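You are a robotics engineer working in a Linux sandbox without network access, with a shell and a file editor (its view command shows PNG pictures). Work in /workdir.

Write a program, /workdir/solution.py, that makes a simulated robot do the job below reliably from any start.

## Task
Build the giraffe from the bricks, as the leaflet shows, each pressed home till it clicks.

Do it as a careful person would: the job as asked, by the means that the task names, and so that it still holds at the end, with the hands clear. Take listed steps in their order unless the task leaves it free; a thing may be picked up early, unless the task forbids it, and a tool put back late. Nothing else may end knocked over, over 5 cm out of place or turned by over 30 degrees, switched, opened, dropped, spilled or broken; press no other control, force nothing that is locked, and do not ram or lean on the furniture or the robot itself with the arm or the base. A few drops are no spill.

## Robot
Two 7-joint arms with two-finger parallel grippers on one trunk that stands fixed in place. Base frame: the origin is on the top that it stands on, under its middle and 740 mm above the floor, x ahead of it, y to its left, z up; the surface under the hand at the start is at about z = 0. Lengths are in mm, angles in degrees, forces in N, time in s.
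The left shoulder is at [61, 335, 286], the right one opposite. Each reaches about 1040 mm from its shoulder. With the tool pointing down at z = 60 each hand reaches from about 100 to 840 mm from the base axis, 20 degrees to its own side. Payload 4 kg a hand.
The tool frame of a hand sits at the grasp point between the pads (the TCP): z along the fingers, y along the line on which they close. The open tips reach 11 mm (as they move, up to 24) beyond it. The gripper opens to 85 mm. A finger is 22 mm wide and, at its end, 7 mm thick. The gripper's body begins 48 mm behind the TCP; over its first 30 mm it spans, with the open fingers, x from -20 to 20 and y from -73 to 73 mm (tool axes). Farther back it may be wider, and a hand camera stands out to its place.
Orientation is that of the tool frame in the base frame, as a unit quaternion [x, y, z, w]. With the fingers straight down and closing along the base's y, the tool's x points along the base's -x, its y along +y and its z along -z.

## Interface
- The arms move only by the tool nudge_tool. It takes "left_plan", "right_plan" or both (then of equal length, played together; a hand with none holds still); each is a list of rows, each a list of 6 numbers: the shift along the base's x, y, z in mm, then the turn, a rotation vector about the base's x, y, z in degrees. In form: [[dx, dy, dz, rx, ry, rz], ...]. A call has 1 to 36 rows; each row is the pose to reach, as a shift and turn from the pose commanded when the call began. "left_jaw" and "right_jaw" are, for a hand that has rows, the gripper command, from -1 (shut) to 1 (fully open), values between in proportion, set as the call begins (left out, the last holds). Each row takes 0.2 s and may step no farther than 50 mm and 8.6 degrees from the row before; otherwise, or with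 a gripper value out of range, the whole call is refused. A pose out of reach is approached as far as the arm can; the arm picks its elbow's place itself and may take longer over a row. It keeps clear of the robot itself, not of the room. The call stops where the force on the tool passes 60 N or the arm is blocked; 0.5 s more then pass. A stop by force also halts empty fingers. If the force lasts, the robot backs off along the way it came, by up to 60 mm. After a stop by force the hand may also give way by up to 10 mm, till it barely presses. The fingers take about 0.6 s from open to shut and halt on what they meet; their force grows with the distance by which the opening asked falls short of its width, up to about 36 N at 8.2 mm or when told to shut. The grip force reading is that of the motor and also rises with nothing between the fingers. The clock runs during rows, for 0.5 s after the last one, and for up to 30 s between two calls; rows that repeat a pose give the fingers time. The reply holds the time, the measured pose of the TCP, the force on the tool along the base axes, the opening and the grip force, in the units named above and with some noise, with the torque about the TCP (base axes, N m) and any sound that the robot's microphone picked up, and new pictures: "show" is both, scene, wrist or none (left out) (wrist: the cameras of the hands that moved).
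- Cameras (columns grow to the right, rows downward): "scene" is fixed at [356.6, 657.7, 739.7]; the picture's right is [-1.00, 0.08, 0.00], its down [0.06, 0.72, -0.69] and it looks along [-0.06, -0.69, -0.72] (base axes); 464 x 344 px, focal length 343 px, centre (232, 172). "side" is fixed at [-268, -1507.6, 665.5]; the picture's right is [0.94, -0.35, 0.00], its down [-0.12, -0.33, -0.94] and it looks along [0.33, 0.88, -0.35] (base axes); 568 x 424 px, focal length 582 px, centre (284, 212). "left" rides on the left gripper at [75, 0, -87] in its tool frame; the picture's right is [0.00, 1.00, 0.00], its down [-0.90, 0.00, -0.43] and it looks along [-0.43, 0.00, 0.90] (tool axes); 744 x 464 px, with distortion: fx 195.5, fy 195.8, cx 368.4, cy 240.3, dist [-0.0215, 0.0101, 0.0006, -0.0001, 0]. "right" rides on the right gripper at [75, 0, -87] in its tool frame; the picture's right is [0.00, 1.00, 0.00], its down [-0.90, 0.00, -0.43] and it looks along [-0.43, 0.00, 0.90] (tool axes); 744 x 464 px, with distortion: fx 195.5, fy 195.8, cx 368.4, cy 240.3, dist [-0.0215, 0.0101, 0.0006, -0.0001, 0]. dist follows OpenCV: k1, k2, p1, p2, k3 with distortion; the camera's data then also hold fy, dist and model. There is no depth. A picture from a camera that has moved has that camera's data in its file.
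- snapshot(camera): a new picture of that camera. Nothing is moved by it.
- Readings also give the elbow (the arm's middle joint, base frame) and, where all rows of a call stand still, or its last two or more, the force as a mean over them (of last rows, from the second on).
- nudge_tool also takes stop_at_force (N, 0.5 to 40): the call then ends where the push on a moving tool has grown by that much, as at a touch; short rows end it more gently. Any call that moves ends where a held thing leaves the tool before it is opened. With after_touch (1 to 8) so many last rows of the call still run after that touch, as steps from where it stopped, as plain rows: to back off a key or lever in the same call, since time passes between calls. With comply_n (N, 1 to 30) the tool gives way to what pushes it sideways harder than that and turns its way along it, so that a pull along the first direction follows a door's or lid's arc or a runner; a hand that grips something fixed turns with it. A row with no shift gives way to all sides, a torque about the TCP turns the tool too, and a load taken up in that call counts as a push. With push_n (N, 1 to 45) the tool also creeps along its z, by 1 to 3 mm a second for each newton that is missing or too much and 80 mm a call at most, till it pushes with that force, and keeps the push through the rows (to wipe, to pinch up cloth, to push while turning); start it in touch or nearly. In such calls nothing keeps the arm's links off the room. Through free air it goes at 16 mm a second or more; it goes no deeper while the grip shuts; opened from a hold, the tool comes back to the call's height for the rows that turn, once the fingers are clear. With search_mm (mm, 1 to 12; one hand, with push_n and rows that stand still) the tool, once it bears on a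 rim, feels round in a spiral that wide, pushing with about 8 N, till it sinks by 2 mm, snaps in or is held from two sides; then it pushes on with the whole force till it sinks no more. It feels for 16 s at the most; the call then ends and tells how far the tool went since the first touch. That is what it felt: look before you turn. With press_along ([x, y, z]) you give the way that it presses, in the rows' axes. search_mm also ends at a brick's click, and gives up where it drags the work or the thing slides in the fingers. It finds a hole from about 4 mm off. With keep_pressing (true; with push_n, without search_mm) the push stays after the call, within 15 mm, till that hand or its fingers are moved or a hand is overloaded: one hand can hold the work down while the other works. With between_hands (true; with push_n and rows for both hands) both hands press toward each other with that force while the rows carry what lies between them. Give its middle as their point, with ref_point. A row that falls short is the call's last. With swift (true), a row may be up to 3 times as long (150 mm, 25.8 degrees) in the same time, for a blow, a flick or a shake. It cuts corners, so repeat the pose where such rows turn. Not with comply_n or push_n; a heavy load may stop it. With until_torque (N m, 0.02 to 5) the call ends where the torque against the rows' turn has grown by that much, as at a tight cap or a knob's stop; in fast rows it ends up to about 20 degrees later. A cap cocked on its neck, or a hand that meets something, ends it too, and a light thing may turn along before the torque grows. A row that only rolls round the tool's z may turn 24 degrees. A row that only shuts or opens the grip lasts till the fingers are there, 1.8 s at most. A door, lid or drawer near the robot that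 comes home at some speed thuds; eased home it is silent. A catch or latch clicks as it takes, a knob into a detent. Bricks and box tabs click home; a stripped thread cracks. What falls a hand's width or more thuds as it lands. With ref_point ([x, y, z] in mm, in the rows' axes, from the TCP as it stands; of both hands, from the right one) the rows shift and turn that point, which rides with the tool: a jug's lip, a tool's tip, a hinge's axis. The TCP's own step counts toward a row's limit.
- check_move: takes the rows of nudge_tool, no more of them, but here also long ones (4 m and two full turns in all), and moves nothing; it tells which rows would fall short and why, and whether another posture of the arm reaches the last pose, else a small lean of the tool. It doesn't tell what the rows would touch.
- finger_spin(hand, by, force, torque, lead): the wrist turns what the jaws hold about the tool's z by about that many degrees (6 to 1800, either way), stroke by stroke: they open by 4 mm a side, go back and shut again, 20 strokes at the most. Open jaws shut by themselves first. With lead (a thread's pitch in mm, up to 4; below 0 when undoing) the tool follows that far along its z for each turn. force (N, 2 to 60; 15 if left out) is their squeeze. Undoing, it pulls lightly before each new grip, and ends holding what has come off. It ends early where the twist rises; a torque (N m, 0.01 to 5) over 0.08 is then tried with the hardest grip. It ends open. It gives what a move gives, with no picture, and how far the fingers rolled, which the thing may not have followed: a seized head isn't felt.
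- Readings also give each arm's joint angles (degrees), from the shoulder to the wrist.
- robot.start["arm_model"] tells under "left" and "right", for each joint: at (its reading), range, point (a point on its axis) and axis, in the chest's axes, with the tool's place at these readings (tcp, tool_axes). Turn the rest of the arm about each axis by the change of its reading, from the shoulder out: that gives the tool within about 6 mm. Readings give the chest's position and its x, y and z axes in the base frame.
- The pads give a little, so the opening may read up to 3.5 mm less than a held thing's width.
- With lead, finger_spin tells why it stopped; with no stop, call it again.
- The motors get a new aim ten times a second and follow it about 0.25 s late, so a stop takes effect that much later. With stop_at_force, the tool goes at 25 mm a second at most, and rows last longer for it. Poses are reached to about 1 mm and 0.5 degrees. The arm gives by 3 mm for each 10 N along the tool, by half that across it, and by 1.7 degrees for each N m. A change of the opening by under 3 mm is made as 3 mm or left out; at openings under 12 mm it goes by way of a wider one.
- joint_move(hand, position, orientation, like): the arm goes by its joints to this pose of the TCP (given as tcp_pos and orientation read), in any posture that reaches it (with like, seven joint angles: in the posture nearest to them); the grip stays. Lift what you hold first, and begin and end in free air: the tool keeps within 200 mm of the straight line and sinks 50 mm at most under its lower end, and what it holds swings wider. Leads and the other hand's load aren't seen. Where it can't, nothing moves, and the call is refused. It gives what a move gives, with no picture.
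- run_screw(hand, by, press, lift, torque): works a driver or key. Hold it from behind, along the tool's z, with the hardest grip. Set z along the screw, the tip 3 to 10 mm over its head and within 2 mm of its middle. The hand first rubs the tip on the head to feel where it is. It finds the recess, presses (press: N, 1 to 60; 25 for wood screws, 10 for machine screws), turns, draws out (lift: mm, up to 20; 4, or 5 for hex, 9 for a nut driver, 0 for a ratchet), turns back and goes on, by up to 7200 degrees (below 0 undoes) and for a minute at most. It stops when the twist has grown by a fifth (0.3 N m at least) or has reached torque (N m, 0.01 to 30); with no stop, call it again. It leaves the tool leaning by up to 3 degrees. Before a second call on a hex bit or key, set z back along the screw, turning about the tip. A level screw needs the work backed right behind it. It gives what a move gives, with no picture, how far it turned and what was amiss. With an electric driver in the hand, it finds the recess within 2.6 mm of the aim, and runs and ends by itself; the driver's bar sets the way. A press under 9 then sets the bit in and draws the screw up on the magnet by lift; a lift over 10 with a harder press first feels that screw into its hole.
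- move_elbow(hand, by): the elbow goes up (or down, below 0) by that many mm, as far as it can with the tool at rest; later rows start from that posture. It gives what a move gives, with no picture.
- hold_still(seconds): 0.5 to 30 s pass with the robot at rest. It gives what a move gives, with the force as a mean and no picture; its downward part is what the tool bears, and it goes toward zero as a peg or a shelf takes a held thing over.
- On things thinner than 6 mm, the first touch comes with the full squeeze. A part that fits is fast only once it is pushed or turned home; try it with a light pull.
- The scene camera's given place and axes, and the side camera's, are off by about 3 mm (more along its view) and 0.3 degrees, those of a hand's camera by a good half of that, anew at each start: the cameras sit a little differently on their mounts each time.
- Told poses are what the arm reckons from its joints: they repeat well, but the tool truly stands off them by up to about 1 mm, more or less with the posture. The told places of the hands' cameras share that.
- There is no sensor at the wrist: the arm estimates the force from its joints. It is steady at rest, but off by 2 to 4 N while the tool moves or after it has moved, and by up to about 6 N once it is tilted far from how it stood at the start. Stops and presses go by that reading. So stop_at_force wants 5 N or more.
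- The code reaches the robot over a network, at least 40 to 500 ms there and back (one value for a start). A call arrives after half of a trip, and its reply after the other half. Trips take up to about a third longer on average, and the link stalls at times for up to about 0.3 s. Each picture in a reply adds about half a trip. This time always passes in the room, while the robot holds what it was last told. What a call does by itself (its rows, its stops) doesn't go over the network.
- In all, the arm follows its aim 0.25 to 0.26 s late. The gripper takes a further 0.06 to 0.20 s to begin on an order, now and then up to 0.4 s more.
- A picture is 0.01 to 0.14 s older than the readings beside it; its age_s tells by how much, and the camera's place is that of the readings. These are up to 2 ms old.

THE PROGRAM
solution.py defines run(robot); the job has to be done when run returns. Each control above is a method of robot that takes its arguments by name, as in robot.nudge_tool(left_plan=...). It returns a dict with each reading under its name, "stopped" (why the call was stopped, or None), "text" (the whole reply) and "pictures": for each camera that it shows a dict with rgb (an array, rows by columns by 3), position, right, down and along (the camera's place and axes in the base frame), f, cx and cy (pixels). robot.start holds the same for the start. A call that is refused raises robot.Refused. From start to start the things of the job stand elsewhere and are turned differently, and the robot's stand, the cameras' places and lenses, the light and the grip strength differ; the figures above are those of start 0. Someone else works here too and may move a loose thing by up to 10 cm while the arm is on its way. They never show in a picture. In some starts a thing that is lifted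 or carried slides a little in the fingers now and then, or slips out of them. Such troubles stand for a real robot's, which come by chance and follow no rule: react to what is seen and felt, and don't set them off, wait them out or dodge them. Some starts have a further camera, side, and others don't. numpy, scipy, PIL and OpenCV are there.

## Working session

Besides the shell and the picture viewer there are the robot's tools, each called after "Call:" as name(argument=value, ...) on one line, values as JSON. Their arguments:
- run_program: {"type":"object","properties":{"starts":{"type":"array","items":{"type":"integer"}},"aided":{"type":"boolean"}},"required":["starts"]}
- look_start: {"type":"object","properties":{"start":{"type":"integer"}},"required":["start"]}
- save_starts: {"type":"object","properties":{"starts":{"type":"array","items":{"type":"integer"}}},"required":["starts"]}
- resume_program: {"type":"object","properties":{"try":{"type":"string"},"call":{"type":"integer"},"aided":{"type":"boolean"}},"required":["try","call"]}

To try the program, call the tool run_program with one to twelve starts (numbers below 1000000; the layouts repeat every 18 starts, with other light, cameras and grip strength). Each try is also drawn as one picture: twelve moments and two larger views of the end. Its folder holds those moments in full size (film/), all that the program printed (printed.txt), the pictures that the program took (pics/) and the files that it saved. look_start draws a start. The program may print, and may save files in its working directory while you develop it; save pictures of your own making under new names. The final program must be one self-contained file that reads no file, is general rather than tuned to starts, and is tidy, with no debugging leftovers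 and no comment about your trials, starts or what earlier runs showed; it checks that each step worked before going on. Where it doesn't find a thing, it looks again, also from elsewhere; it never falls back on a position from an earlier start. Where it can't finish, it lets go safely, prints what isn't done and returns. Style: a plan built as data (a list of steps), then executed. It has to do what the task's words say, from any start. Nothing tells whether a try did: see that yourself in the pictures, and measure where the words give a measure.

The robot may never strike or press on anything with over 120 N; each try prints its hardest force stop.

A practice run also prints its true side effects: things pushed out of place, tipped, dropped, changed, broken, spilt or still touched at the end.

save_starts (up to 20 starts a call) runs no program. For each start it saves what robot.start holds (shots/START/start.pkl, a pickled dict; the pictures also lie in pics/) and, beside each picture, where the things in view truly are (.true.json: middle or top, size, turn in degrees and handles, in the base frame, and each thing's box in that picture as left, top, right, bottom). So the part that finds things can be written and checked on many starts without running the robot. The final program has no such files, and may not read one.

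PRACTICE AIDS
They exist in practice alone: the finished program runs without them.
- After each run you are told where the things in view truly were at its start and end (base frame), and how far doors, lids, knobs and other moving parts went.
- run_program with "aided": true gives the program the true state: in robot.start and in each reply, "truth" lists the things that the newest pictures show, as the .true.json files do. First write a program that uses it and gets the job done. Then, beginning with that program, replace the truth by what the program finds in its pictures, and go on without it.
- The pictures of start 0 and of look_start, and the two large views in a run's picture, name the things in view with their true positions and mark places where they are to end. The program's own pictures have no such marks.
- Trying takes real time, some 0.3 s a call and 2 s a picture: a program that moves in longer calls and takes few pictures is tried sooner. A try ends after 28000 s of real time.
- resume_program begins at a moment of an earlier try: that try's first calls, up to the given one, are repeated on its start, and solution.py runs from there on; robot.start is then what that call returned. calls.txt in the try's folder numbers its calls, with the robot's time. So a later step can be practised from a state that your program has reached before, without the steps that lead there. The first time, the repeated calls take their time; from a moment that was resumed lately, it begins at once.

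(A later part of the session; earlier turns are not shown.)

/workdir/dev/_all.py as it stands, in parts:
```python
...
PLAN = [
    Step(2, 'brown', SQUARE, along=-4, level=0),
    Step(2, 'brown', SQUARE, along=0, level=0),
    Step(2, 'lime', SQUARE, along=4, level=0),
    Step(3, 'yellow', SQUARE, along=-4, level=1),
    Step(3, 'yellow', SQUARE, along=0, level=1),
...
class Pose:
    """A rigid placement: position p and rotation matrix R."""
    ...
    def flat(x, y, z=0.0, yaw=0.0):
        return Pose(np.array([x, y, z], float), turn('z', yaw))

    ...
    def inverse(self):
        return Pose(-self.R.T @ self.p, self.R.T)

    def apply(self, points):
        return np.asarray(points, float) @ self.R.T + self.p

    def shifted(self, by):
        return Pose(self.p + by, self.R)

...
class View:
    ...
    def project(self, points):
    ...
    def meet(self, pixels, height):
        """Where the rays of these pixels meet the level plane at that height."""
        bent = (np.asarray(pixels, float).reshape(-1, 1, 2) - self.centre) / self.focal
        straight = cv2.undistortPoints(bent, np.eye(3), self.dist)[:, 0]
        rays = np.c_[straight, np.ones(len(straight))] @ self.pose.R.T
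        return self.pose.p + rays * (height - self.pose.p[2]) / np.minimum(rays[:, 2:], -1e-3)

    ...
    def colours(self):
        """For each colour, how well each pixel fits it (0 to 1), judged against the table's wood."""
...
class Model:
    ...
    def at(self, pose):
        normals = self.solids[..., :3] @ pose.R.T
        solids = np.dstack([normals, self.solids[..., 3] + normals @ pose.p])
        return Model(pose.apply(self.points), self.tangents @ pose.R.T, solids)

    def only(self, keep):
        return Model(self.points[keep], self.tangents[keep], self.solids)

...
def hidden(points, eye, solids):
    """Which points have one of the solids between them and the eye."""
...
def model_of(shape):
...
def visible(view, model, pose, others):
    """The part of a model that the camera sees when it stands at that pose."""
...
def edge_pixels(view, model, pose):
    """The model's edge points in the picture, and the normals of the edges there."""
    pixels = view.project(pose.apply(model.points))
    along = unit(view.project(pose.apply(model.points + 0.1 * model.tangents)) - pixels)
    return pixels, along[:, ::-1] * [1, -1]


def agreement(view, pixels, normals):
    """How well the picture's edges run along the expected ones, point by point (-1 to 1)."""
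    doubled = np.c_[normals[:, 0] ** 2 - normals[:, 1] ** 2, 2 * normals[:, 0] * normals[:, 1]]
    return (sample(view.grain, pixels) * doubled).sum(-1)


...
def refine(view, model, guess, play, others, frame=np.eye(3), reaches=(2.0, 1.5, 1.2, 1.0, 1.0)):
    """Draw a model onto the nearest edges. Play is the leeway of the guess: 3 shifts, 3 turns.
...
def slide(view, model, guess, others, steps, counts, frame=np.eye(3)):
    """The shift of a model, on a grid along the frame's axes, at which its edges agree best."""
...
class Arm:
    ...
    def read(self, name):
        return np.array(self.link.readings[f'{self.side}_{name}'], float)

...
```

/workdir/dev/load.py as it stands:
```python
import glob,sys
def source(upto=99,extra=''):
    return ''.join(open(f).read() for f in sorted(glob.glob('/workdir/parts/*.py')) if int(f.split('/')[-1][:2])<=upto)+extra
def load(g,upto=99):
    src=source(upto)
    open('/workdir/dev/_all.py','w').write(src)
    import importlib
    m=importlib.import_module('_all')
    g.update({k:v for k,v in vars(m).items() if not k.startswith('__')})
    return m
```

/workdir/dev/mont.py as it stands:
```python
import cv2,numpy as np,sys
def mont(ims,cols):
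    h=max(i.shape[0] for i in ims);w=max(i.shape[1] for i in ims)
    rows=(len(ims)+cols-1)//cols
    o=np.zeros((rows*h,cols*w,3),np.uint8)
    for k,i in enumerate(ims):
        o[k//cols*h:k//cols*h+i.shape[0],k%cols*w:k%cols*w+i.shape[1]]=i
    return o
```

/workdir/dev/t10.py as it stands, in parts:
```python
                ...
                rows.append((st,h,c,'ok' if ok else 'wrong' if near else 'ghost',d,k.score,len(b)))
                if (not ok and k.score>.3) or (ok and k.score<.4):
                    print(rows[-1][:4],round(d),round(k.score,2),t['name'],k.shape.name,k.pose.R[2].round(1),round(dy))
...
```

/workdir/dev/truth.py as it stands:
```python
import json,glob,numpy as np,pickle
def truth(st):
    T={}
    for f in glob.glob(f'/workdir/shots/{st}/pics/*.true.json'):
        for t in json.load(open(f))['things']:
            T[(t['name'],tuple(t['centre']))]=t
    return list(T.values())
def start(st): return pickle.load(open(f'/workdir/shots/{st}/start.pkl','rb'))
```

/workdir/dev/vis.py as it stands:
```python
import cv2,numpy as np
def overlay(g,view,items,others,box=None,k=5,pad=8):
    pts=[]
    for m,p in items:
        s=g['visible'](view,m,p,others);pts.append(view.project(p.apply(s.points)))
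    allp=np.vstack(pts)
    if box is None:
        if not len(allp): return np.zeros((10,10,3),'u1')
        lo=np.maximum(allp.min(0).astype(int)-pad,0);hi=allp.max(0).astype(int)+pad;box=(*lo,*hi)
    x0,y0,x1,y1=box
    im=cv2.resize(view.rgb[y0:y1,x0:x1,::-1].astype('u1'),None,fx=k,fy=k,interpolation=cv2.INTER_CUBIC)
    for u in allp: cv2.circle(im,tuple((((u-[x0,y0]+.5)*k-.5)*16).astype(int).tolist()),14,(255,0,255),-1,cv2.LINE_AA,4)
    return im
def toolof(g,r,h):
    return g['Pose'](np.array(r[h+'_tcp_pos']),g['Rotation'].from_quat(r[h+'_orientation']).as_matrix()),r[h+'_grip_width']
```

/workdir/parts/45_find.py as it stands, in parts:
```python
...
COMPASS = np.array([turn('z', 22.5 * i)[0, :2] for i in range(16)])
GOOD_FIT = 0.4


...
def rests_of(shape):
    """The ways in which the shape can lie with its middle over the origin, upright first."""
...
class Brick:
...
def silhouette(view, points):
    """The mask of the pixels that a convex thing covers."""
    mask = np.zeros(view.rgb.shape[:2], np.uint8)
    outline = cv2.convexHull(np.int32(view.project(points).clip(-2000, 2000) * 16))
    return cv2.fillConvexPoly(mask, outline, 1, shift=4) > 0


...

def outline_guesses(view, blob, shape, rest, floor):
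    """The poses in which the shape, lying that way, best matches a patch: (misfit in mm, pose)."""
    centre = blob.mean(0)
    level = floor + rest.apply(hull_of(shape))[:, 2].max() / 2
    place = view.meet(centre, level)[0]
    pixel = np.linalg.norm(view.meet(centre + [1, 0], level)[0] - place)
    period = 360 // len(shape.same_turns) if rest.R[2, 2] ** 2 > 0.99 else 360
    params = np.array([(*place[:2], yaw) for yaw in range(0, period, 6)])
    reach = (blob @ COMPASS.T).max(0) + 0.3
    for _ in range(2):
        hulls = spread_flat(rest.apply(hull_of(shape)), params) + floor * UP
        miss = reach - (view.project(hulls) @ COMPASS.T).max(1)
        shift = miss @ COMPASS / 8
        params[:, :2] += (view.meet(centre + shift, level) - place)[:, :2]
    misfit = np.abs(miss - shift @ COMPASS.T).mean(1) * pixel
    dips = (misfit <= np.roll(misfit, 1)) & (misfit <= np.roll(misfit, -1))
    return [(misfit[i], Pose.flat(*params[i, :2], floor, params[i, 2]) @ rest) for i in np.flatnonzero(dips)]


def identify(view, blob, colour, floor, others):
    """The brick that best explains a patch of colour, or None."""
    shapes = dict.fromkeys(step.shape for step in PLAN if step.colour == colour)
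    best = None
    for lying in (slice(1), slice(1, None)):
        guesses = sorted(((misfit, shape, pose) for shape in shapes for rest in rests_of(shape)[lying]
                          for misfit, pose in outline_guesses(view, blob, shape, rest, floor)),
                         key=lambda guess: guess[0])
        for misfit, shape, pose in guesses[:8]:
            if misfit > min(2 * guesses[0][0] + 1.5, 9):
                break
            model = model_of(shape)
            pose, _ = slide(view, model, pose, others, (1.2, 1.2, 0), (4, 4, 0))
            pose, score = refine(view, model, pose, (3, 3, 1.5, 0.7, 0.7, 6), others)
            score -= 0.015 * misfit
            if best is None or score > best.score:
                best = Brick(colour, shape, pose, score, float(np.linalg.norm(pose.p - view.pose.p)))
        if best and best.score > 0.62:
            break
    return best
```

View /workdir/view/a.png

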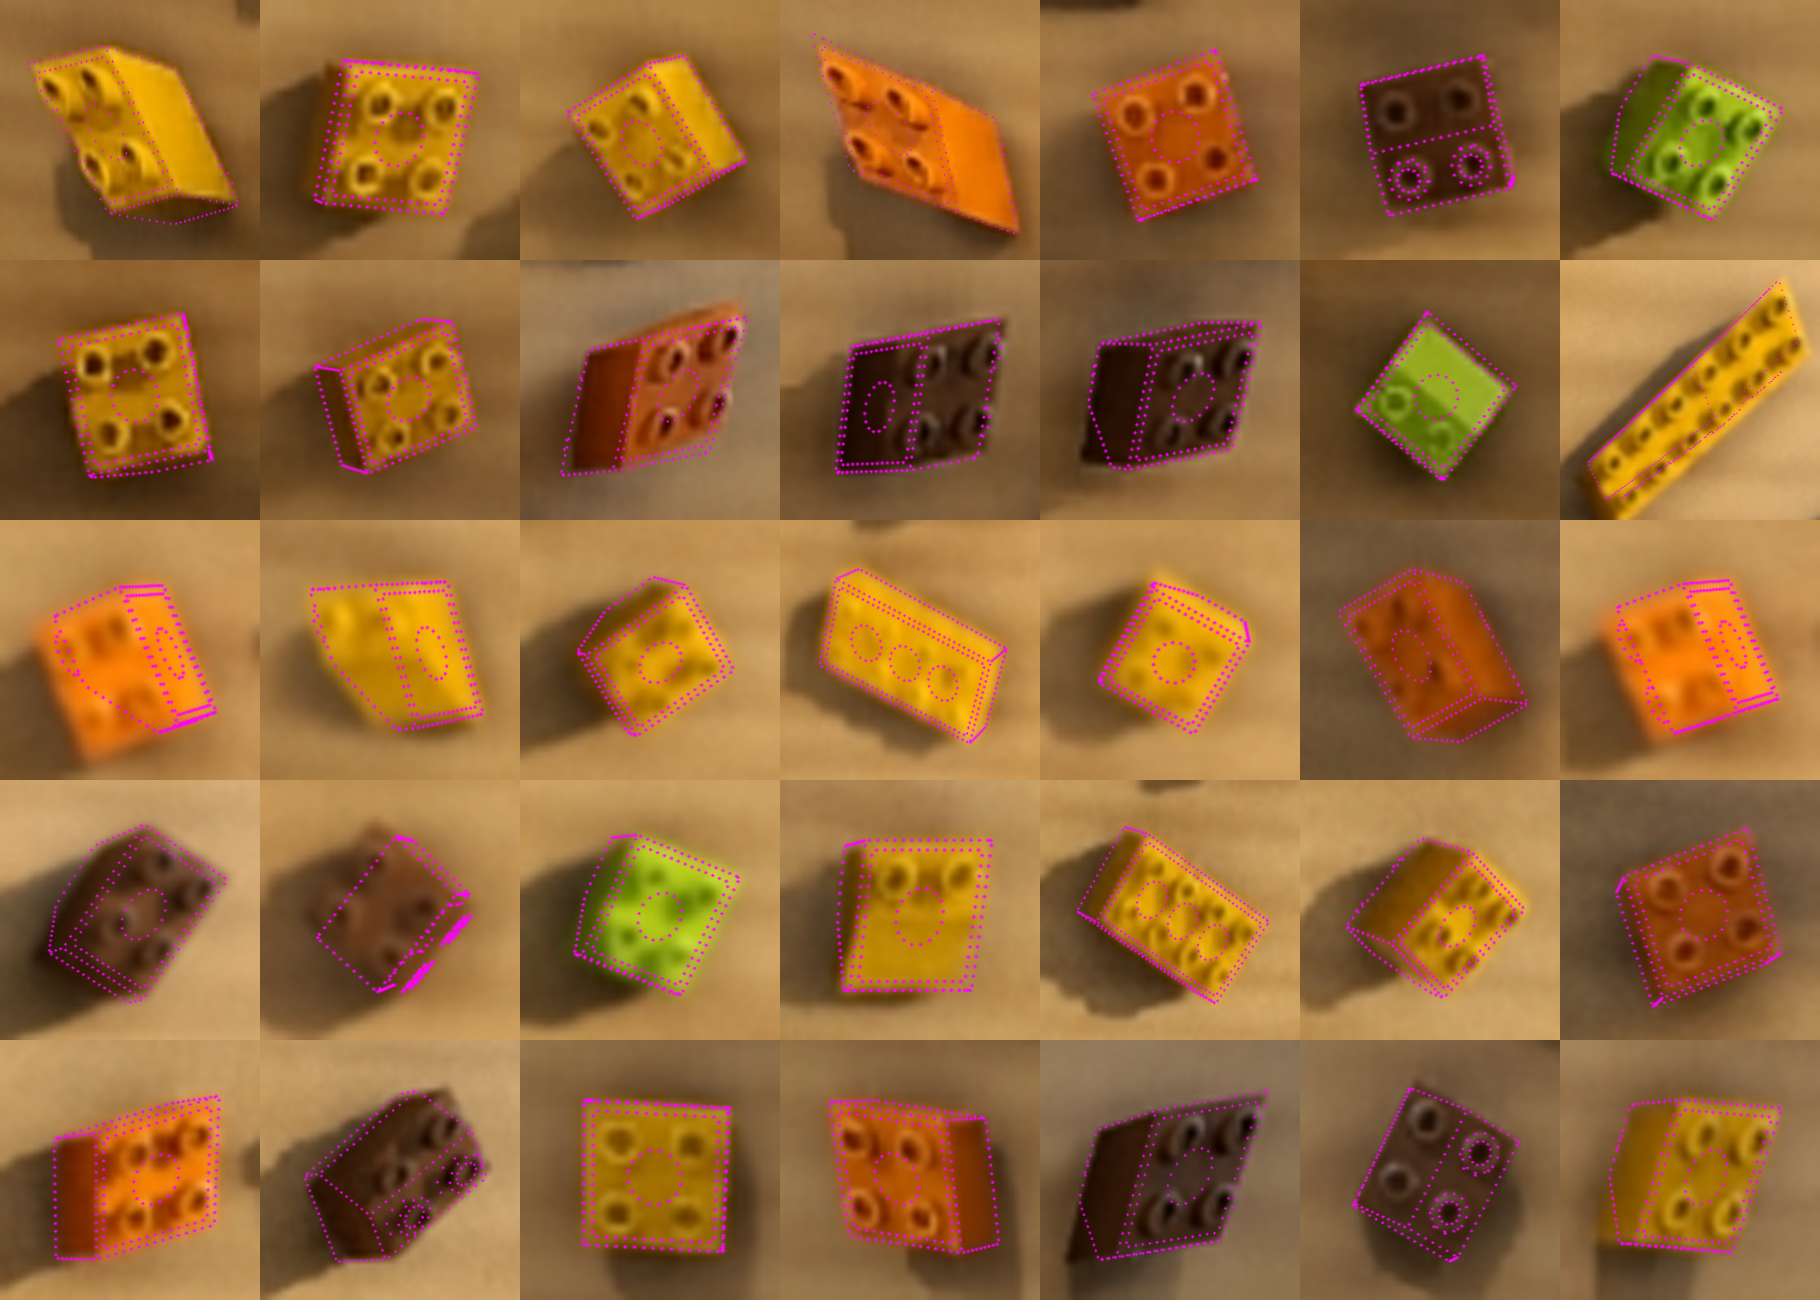

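```bash
cd /workdir; python - <<'EOF'
import re
p='parts/45_find.py';s=open(p).read()
i=s.index('def identify(')
s=s[:i]+'''def evidence(view, model, pose, others):
    """How much of the picture's edges a model explains; edges that coincide count once."""
    pixels, normals = edge_pixels(view, visible(view, model, pose, others), pose)
    apart = ((pixels[:, None] - pixels) ** 2).sum(2)
    weights = 1 / (np.exp(-apart / 4) * (normals @ normals.T) ** 2).sum(1)
    return float(weights @ agreement(view, pixels, normals) / np.sqrt(weights.sum() + 1))


def identify(view, blob, colour, floor, others):
    """The brick that best explains a patch of colour, or None."""
    shapes = dict.fromkeys(step.shape for step in PLAN if step.colour == colour)
    distance = float(np.linalg.norm(view.meet(blob.mean(0), floor)[0] - view.pose.p))
    found = []
    for lying, trust in ((slice(1), 1.0), (slice(1, None), 1 - distance / 2500)):
        guesses = sorted(((misfit, shape, pose) for shape in shapes for rest in rests_of(shape)[lying]
                          for misfit, pose in outline_guesses(view, blob, shape, rest, floor)),
                         key=lambda guess: guess[0])
        for misfit, shape, pose in guesses[:10]:
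            if misfit < min(2 * guesses[0][0] + 1.5, 9):
                model = model_of(shape)
                pose, _ = slide(view, model, pose, others, (1.2, 1.2, 0), (4, 4, 0))
                pose, score = refine(view, model, pose, (3, 3, 1.5, 0.7, 0.7, 6), others)
                worth = evidence(view, model, pose, others) * trust * (1 - 0.02 * misfit)
                found.append((worth, Brick(colour, shape, pose, score, distance)))
    return max(found, key=lambda one: one[0])[1] if found else None


'''
open(p,'w').write(s)
EOF
python dev/t10.py 0 1 2 3 4 5 6 7 8 9 10 11 12 13 14 15 16 17
```

```text
(0, 'left', 'lime', 'ok') 408 0.39 light green two-by-two brick 2x2 brick [0. 0. 1.] 1
(0, 'right', 'orange', 'wrong') 557 0.52 orange two-by-two brick 2x2 brick [-0.  0. -1.] -9
(0, 'right', 'brown', 'wrong') 544 0.52 brown two-by-two brick sloped brick [-0.  0.  1.] 89
missed 0 right yellow two-by-four brick [298.  22.]
(1, 'left', 'yellow', 'ok') 436 0.32 yellow two-by-six brick 2x6 brick [-0. -0.  1.] -4
(1, 'left', 'yellow', 'wrong') 406 0.32 orange two-by-two brick sloped brick [ 0. -0.  1.] -3
(1, 'left', 'yellow', 'wrong') 435 0.53 yellow two-by-two brick sloped brick [-0. -0. -1.] 178
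(1, 'left', 'yellow', 'wrong') 432 0.48 yellow two-by-four brick 2x4 brick [ 0. -0. -1.] 0
(1, 'left', 'yellow', 'ok') 401 0.39 yellow two-by-two brick 2x2 brick [0. 0. 1.] 2
(1, 'left', 'brown', 'wrong') 470 0.42 brown two-by-two brick sloped brick [-0. -0.  1.] -88
(1, 'left', 'brown', 'wrong') 526 0.41 orange two-by-two brick sloped brick [-0. -0. -1.] 85
(1, 'left', 'brown', 'wrong') 386 0.52 brown two-by-two brick sloped brick [0. 0. 1.] -91
(1, 'left', 'lime', 'ok') 409 0.3 light green two-by-two brick 2x2 brick [0. 0. 1.] -1
(1, 'right', 'yellow', 'ok') 433 0.36 yellow two-by-four brick 2x4 brick [-0.  0.  1.] 0
(1, 'right', 'yellow', 'ok') 560 0.36 yellow two-by-two brick 2x2 brick [0. 0. 1.] 1
(1, 'right', 'brown', 'wrong') 497 0.48 brown two-by-two brick sloped brick [-0.  0.  1.] -7
missed 1 right light green two-by-two sloped brick [331.  22.]
(3, 'left', 'yellow', 'wrong') 429 0.66 yellow two-by-two brick sloped brick [0. 0. 1.] 90
(3, 'left', 'yellow', 'wrong') 332 0.46 yellow two-by-two sloped brick sloped brick [-0. -0.  1.] 91
(3, 'left', 'orange', 'wrong') 471 0.45 orange two-by-two brick 2x2 brick [ 0. -0. -1.] 1
(3, 'right', 'yellow', 'wrong') 423 0.51 yellow two-by-two brick sloped brick [ 0. -0.  1.] 87
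(3, 'right', 'brown', 'wrong') 446 0.3 orange two-by-two brick sloped brick [1. 0. 0.] 102
missed 3 right yellow two-by-four brick [460.  27.]
(4, 'left', 'brown', 'wrong') 362 0.33 orange two-by-two brick sloped brick [-0. -0.  1.] -85
(4, 'right', 'yellow', 'ok') 413 0.39 yellow two-by-six brick 2x6 brick [ 0. -0.  1.] 0
(4, 'right', 'yellow', 'ok') 416 0.37 yellow two-by-four brick 2x4 brick [-0.  0.  1.] 0
(5, 'right', 'brown', 'wrong') 453 0.59 orange two-by-two brick 2x2 brick [0. 0. 1.] 0
missed 5 right yellow two-by-two brick [653. 155.]
missed 6 left yellow two-by-two sloped brick [113.  23.]
(6, 'right', 'brown', 'ok') 372 0.38 brown two-by-two brick 2x2 brick [ 0. -0.  1.] 0
(7, 'left', 'brown', 'wrong') 413 0.47 brown two-by-two brick sloped brick [0. 0. 1.] -88
(7, 'right', 'yellow', 'wrong') 587 0.52 yellow two-by-two brick sloped brick [0. 0. 1.] -88
(7, 'right', 'yellow', 'ok') 582 0.38 yellow two-by-two sloped brick sloped brick [0. 0. 1.] -1
(7, 'right', 'brown', 'wrong') 603 0.48 brown two-by-two brick sloped brick [-0. -0.  1.] -88
(8, 'right', 'lime', 'wrong') 509 0.51 light green two-by-two brick sloped brick [-0.  0.  1.] -2
(9, 'right', 'brown', 'wrong') 458 0.32 orange two-by-two brick sloped brick [ 0. -1. -0.] 172
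(10, 'left', 'yellow', 'ok') 441 0.4 yellow two-by-two sloped brick sloped brick [ 0. -0.  1.] 6
(10, 'left', 'yellow', 'wrong') 586 0.31 yellow two-by-two brick 2x2 brick [ 0. -0.  1.] -8
(10, 'left', 'yellow', 'wrong') 429 0.56 yellow two-by-two brick sloped brick [-0. -0. -1.] -90
(10, 'left', 'yellow', 'ghost') 569 0.68 yellow two-by-six brick sloped brick [-0.7  0.  -0.7] 170
(10, 'left', 'orange', 'wrong') 510 0.53 orange two-by-two brick 2x2 brick [-0. -0. -1.] 1
(10, 'left', 'brown', 'wrong') 425 0.49 brown two-by-two brick sloped brick [-0. -0.  1.] 0
(10, 'right', 'yellow', 'wrong') 460 0.6 yellow two-by-four brick 2x4 brick [-0. -0. -1.] 0
(10, 'right', 'orange', 'ok') 449 0.37 orange two-by-two brick 2x2 brick [-0.  0.  1.] 1
(11, 'left', 'yellow', 'ok') 418 0.37 yellow two-by-six brick 2x6 brick [-0. -0.  1.] 0
(11, 'right', 'yellow', 'ok') 631 0.39 yellow two-by-six brick 2x6 brick [0. 0. 1.] 1
(12, 'left', 'brown', 'wrong') 418 0.49 brown two-by-two brick sloped brick [-0. -0.  1.] -92
(12, 'right', 'yellow', 'wrong') 358 0.56 yellow two-by-two brick sloped brick [1. 0. 0.] 75
(13, 'left', 'yellow', 'ok') 400 0.39 yellow two-by-six brick 2x6 brick [-0.  0.  1.] 0
(13, 'left', 'orange', 'ok') 508 0.36 orange two-by-two brick 2x2 brick [-0. -0.  1.] -3
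(13, 'left', 'brown', 'ghost') 474 0.32 orange two-by-two brick sloped brick [ 1. -0. -0.] -143
(13, 'left', 'brown', 'ok') 396 0.35 brown two-by-two brick 2x2 brick [0. 0. 1.] 1
(13, 'left', 'brown', 'wrong') 418 0.42 brown two-by-two brick sloped brick [-0. -0.  1.] 89
missed 13 left yellow two-by-two brick [575.  23.]
(13, 'right', 'lime', 'wrong') 344 0.44 light green two-by-two sloped brick sloped brick [-0.  0.  1.] -179
(14, 'left', 'yellow', 'ok') 424 0.39 yellow two-by-two brick 2x2 brick [0. 0. 1.] 0
(14, 'left', 'yellow', 'ok') 519 0.39 yellow two-by-four brick 2x4 brick [-0. -0.  1.] 1
(14, 'left', 'yellow', 'ok') 412 0.36 yellow two-by-two brick 2x2 brick [0. 0. 1.] 1
(14, 'left', 'brown', 'wrong') 388 0.4 brown two-by-two brick sloped brick [0. 0. 1.] 1
(14, 'right', 'brown', 'wrong') 530 0.57 brown two-by-two brick sloped brick [ 0. -0. -1.] 0
(15, 'right', 'yellow', 'ok') 490 0.37 yellow two-by-two brick 2x2 brick [0. 0. 1.] -2
(15, 'right', 'brown', 'wrong') 575 0.39 brown two-by-two brick sloped brick [ 0. -0.  1.] 1
(15, 'right', 'brown', 'wrong') 633 0.32 brown two-by-two sloped brick sloped brick [0. 0. 1.] 171
(15, 'right', 'lime', 'ok') 593 0.37 light green two-by-two brick 2x2 brick [0. 0. 1.] 0
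(16, 'left', 'yellow', 'wrong') 550 0.37 yellow two-by-two brick sloped brick [ 0. -0.  1.] 179
(16, 'left', 'yellow', 'ok') 476 0.34 yellow two-by-two brick 2x2 brick [ 0. -0.  1.] 0
(16, 'left', 'yellow', 'wrong') 493 0.6 yellow two-by-two brick sloped brick [ 0. -0. -1.] -2
(16, 'left', 'orange', 'ok') 597 0.36 orange two-by-two brick 2x2 brick [-0. -0.  1.] 2
(16, 'left', 'brown', 'wrong') 598 0.36 orange two-by-two brick 2x2 brick [-0. -0.  1.] 1
(16, 'left', 'brown', 'wrong') 599 0.4 brown two-by-two brick sloped brick [-0.  0.  1.] -5
(16, 'left', 'brown', 'ok') 530 0.37 brown two-by-two sloped brick sloped brick [ 0. -0.  1.] -1
(16, 'left', 'lime', 'ok') 538 0.27 light green two-by-two brick 2x2 brick [-0.  0.  1.] -1
missed 16 left yellow two-by-four brick [271.  25.]
(16, 'right', 'yellow', 'wrong') 490 0.36 yellow two-by-two sloped brick sloped brick [1. 0. 0.] 3
(16, 'right', 'yellow', 'ok') 611 0.36 yellow two-by-two brick 2x2 brick [0. 0. 1.] 1
(16, 'right', 'yellow', 'ok') 523 0.36 yellow two-by-two brick 2x2 brick [ 0. -0.  1.] -1
(16, 'right', 'yellow', 'ok') 640 0.31 yellow two-by-six brick 2x6 brick [-0. -0.  1.] 0
(16, 'right', 'orange', 'ok') 416 0.38 orange two-by-two brick 2x2 brick [ 0. -0.  1.] 1
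(16, 'right', 'brown', 'ok') 459 0.4 brown two-by-two brick 2x2 brick [-0. -0.  1.] -1
(16, 'right', 'brown', 'wrong') 520 0.43 brown two-by-two brick sloped brick [-0.  0.  1.] 8
(16, 'right', 'lime', 'wrong') 424 0.42 light green two-by-two brick sloped brick [-0. -0.  1.] -91
(17, 'left', 'yellow', 'wrong') 345 0.56 orange two-by-two brick sloped brick [ 0. -1.  0.] 86
(17, 'left', 'yellow', 'ok') 449 0.33 yellow two-by-six brick 2x6 brick [ 0. -0.  1.] 2
(17, 'left', 'yellow', 'wrong') 529 0.43 yellow two-by-two brick sloped brick [-0.  0.  1.] -11
(17, 'left', 'orange', 'wrong') 456 0.54 orange two-by-two brick 2x2 brick [-0. -0. -1.] -5
(17, 'left', 'brown', 'wrong') 507 0.41 brown two-by-two brick sloped brick [0. 0. 1.] -180
(17, 'right', 'yellow', 'wrong') 459 0.48 yellow two-by-two brick sloped brick [-0.7 -0.  -0.7] -165
(17, 'right', 'brown', 'wrong') 336 0.55 brown two-by-two brick sloped brick [-0. -0.  1.] -180
(17, 'right', 'brown', 'wrong') 500 0.53 brown two-by-two sloped brick sloped brick [ 0.  1. -0.] -100
(17, 'right', 'lime', 'wrong') 507 0.42 light green two-by-two brick sloped brick [-0.  0.  1.] -91
ok yellow 122 [0.31 0.38 0.5  0.62 0.69]
ok orange 56 [0.36 0.41 0.5  0.63 0.68]
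ok brown 57 [0.35 0.42 0.52 0.6  0.7 ]
ok lime 42 [0.27 0.43 0.57 0.66 0.73]
wrong yellow 18 [0.24 0.32 0.5  0.6  0.66]
wrong orange 5 [0.25 0.33 0.52 0.54 0.54]
wrong brown 34 [0.15 0.19 0.4  0.52 0.59]
wrong lime 5 [0.16 0.26 0.42 0.49 0.51]
ghost yellow 7 [0.12 0.15 0.19 0.4  0.68]
ghost brown 3 [0.1  0.12 0.19 0.3  0.32]
none yellow 11 [0. 0. 0. 0. 0.]
none orange 6 [0. 0. 0. 0. 0.]
none brown 21 [0. 0. 0. 0. 0.]
none lime 1 [0. 0. 0. 0. 0.]
67.60331678390503
```

View /workdir/view/a.png

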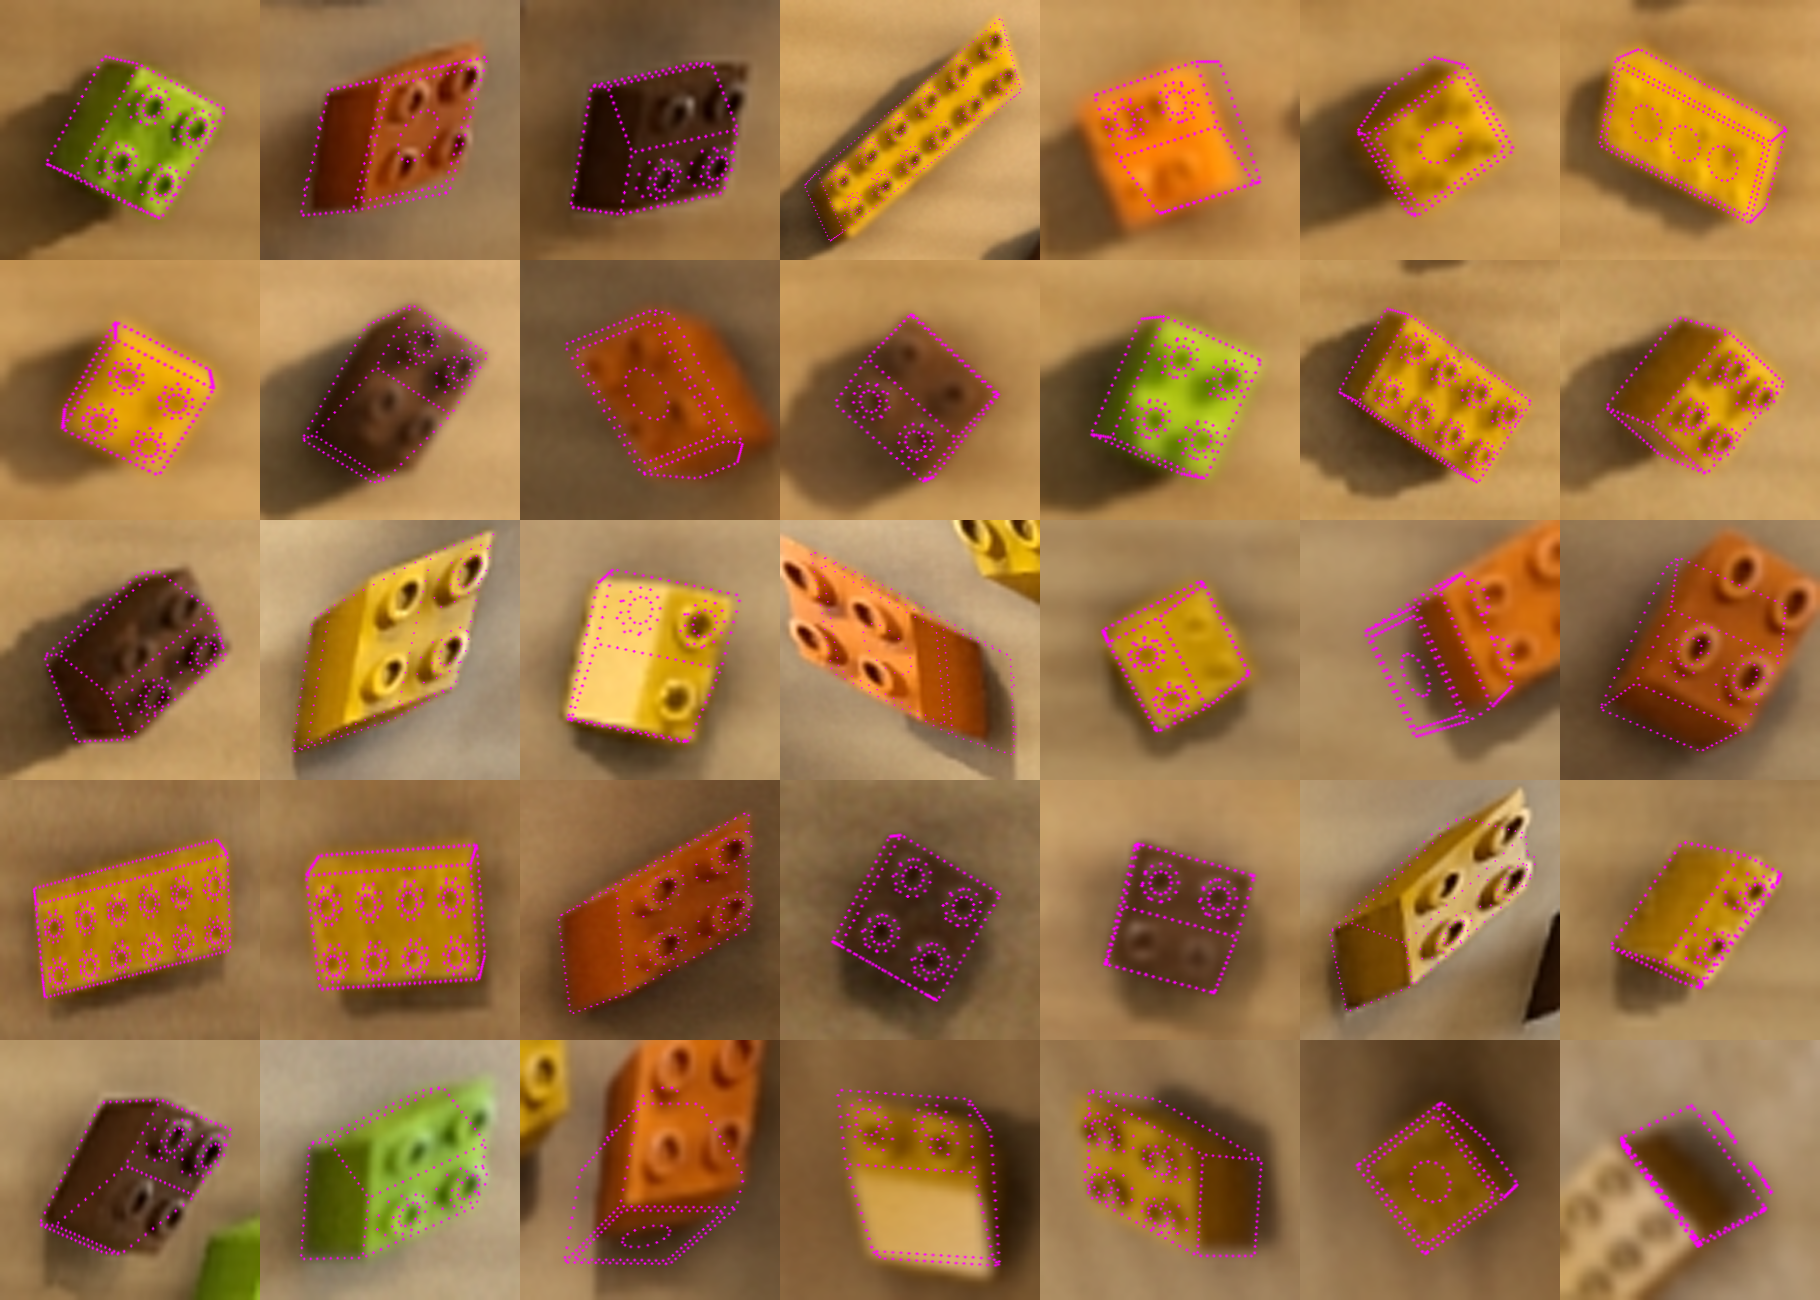

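```bash
cd /workdir; python - <<'EOF'
p='parts/45_find.py';s=open(p).read()
i=s.index('def outline_guesses(')
s=s[:i]+'''def stencil(pixels, normals, size):
    """The grain that these edges would leave in a picture of that size."""
    doubled = np.c_[normals[:, 0] ** 2 - normals[:, 1] ** 2, 2 * normals[:, 0] * normals[:, 1]]
    spots = np.int32(np.round(pixels)).clip(0, size - 1)
    grain, weight = np.zeros((size[1], size[0], 2), np.float32), np.zeros(size[::-1], np.float32)
    np.add.at(grain, (spots[:, 1], spots[:, 0]), doubled)
    np.add.at(weight, (spots[:, 1], spots[:, 0]), 1)
    grain = cv2.GaussianBlur(grain, (0, 0), 0.9) / (cv2.GaussianBlur(weight, (0, 0), 0.9)[..., None] + 0.25)
    return grain / (np.linalg.norm(grain) + 1e-6)


def match(view, model, pose, leeway):
    """Shift a model level by up to so many pixels to where it best explains the picture's edges."""
    seen = model.only(~hidden(model.points, pose.inverse().apply(view.pose.p), model.solids[:1]))
    pixels, normals = edge_pixels(view, seen, pose)
    corner = np.floor(pixels.min(0)) - 2
    size = np.int32(pixels.max(0) - corner + 4).clip(None, 400)
    window = np.dstack(np.meshgrid(*(np.arange(-leeway, n + leeway) for n in size))) + corner
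    scores = cv2.matchTemplate(cv2.remap(view.grain, np.float32(window), None, cv2.INTER_NEAREST),
                               stencil(pixels - corner, normals, size), cv2.TM_CCORR)
    _, best, _, spot = cv2.minMaxLoc(scores)
    middle = pose.apply(seen.points.mean(0))
    moved = view.meet(view.project(middle) + spot - leeway, middle[2])[0]
    return best, pose.shifted(moved - middle)


def evidence(view, model, pose, others):
    """How much of the picture's edges a model explains; edges that coincide count once."""
    pixels, normals = edge_pixels(view, visible(view, model, pose, others), pose)
    apart = ((pixels[:, None] - pixels) ** 2).sum(2)
    weights = 1 / (np.exp(-apart / 4) * (normals @ normals.T) ** 2).sum(1)
    return float(weights @ agreement(view, pixels, normals) / np.sqrt(weights.sum() + 1))


def colour_of(view, mask):
    """The bricks' colour that prevails in a part of the picture, and how much of it it fills."""
    return max(((view.colours[name][mask].mean(), name) for name in BRICK_COLOURS))[::-1]


def identify(view, blob, colour, floor, others):
    """The brick that best explains a patch of colour, or None."""
    place = view.meet(blob.mean(0), floor + 12)[0]
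    distance = float(np.linalg.norm(place - view.pose.p))
    scale = np.linalg.norm(view.project(place + view.pose.R[:, 0]) - view.project(place))
    guesses = []
    for shape in dict.fromkeys(step.shape for step in PLAN if step.colour == colour):
        for rest in rests_of(shape)[:None if distance < CLOSE_LOOK else 1]:
            period = 360 // len(shape.same_turns) if rest.R[2, 2] ** 2 > 0.99 else 360
            turns = [match(view, model_of(shape), Pose.flat(*place[:2], floor, yaw) @ rest, int(12 * scale) + 2)
                     for yaw in range(0, period, 10 if shape.length == 2 else 6)]
            guesses += [(score, shape, pose) for i, (score, pose) in enumerate(turns)
                        if score >= max(turns[i - 1][0], turns[(i + 1) % len(turns)][0])]
    found = []
    for _, shape, pose in sorted(guesses, key=lambda guess: -guess[0])[:8]:
        model = model_of(shape)
        pose, _ = refine(view, model, pose, (3, 3, 1.5, 0.7, 0.7, 6), others)
        pose, score = refine(view, model, pose, (2, 2, 1.5, 0.5, 0.5, 4), others)
        brick = Brick(colour, shape, pose, score, distance)
        mask = silhouette(view, brick.hull)
        covered = mask[blob[:, 1], blob[:, 0]].mean()
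        if covered > 0.4 and colour_of(view, mask)[0] == colour:
            bare = view.colours['wood'][mask].mean()
            found.append((evidence(view, model, pose, others) * (1 + covered) * (2 - bare), brick))
    return max(found, key=lambda one: one[0])[1] if found else None


'''
s=s.replace("GOOD_FIT = 0.4\n","BRICK_COLOURS = ('yellow', 'orange', 'brown', 'lime')\nGOOD_FIT = 0.4\nCLOSE_LOOK = 300.0\n")
open(p,'w').write(s)
EOF
sed -i 's/or (ok and k.score<.4)/or (ok and k.score<.25)/' dev/t10.py
python dev/t10.py 0 1 2 3 4 5 6 7 8 9 10 11 12 13 14 15 16 17 | grep -v missed
```

```text
(1, 'left', 'yellow', 'ok') 432 0.24 yellow two-by-four brick 2x4 brick [-0. -0.  1.] 0
(1, 'left', 'brown', 'wrong') 386 0.52 brown two-by-two brick sloped brick [0. 0. 1.] -91
(1, 'right', 'brown', 'wrong') 611 0.61 brown two-by-two sloped brick sloped brick [-0.  0.  1.] -179
(1, 'right', 'brown', 'wrong') 433 0.41 orange two-by-two brick sloped brick [ 0. -0.  1.] 90
(3, 'right', 'yellow', 'wrong') 423 0.45 yellow two-by-two brick sloped brick [ 0. -0.  1.] 89
(5, 'right', 'yellow', 'ghost') 588 0.35 yellow two-by-two brick 2x4 brick [ 0. -0.  1.] 87
(5, 'right', 'lime', 'ghost') 488 0.37 orange two-by-two brick 2x2 brick [ 0. -0.  1.] -27
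(7, 'left', 'yellow', 'wrong') 633 0.37 yellow two-by-four brick 2x4 brick [-0. -0.  1.] -89
(7, 'left', 'brown', 'wrong') 413 0.47 brown two-by-two brick sloped brick [0. 0. 1.] -88
(7, 'right', 'brown', 'wrong') 640 0.58 brown two-by-two brick sloped brick [0. 0. 1.] -92
(9, 'right', 'brown', 'ghost') 539 0.35 yellow two-by-four brick sloped brick [-0.  0.  1.] -40
(10, 'left', 'yellow', 'ghost') 569 0.36 yellow two-by-six brick 2x2 brick [-0.  0.  1.] -4
(10, 'left', 'brown', 'wrong') 425 0.49 brown two-by-two brick sloped brick [-0. -0.  1.] 0
(10, 'right', 'orange', 'wrong') 519 0.54 orange two-by-two brick 2x2 brick [0. 0. 1.] 19
(12, 'left', 'yellow', 'wrong') 450 0.59 yellow two-by-two brick sloped brick [-0.  0.  1.] 0
(12, 'left', 'brown', 'wrong') 418 0.46 brown two-by-two brick sloped brick [0. 0. 1.] 0
(12, 'right', 'yellow', 'wrong') 358 0.62 yellow two-by-two brick sloped brick [0. 0. 1.] 90
(12, 'right', 'brown', 'ghost') 599 0.33 yellow two-by-four brick sloped brick [-0.  0.  1.] 45
(12, 'right', 'brown', 'ghost') 581 0.34 yellow two-by-four brick sloped brick [ 0. -0.  1.] 47
(13, 'left', 'yellow', 'wrong') 603 0.39 yellow two-by-four brick 2x4 brick [-0. -0.  1.] 90
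(13, 'left', 'brown', 'wrong') 418 0.51 brown two-by-two brick sloped brick [-0.  0.  1.] 180
(14, 'left', 'yellow', 'wrong') 439 0.64 orange two-by-two brick 2x2 brick [0. 0. 1.] 0
(14, 'left', 'brown', 'wrong') 443 0.32 orange two-by-two brick sloped brick [-0.  0.  1.] -180
(14, 'left', 'brown', 'wrong') 388 0.4 brown two-by-two brick sloped brick [0. 0. 1.] 1
(16, 'left', 'yellow', 'wrong') 493 0.34 yellow two-by-two brick sloped brick [0. 0. 1.] 0
(16, 'left', 'brown', 'wrong') 599 0.4 brown two-by-two brick sloped brick [-0.  0.  1.] -3
(16, 'right', 'lime', 'wrong') 424 0.42 light green two-by-two brick sloped brick [-0. -0.  1.] -91
(17, 'left', 'yellow', 'wrong') 529 0.42 yellow two-by-two brick sloped brick [-0.  0.  1.] -9
(17, 'right', 'yellow', 'wrong') 459 0.33 yellow two-by-two brick 2x6 brick [-0. -0.  1.] 0
ok yellow 132 [0.24 0.36 0.51 0.63 0.74]
ok orange 65 [0.31 0.38 0.5  0.64 0.69]
ok brown 70 [0.35 0.41 0.52 0.6  0.73]
ok lime 46 [0.28 0.41 0.58 0.66 0.73]
wrong yellow 10 [0.23 0.32 0.41 0.62 0.64]
wrong orange 1 [0.54 0.54 0.54 0.54 0.54]
wrong brown 13 [0.19 0.25 0.46 0.57 0.61]
wrong lime 1 [0.42 0.42 0.42 0.42 0.42]
ghost yellow 7 [0.18 0.18 0.21 0.35 0.36]
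ghost brown 11 [0.15 0.16 0.26 0.34 0.35]
ghost lime 4 [0.17 0.2  0.26 0.34 0.37]
none yellow 9 [0. 0. 0. 0. 0.]
none orange 1 [0. 0. 0. 0. 0.]
none brown 29 [0. 0. 0. 0. 0.]
none lime 1 [0. 0. 0. 0. 0.]
84.40289735794067
```

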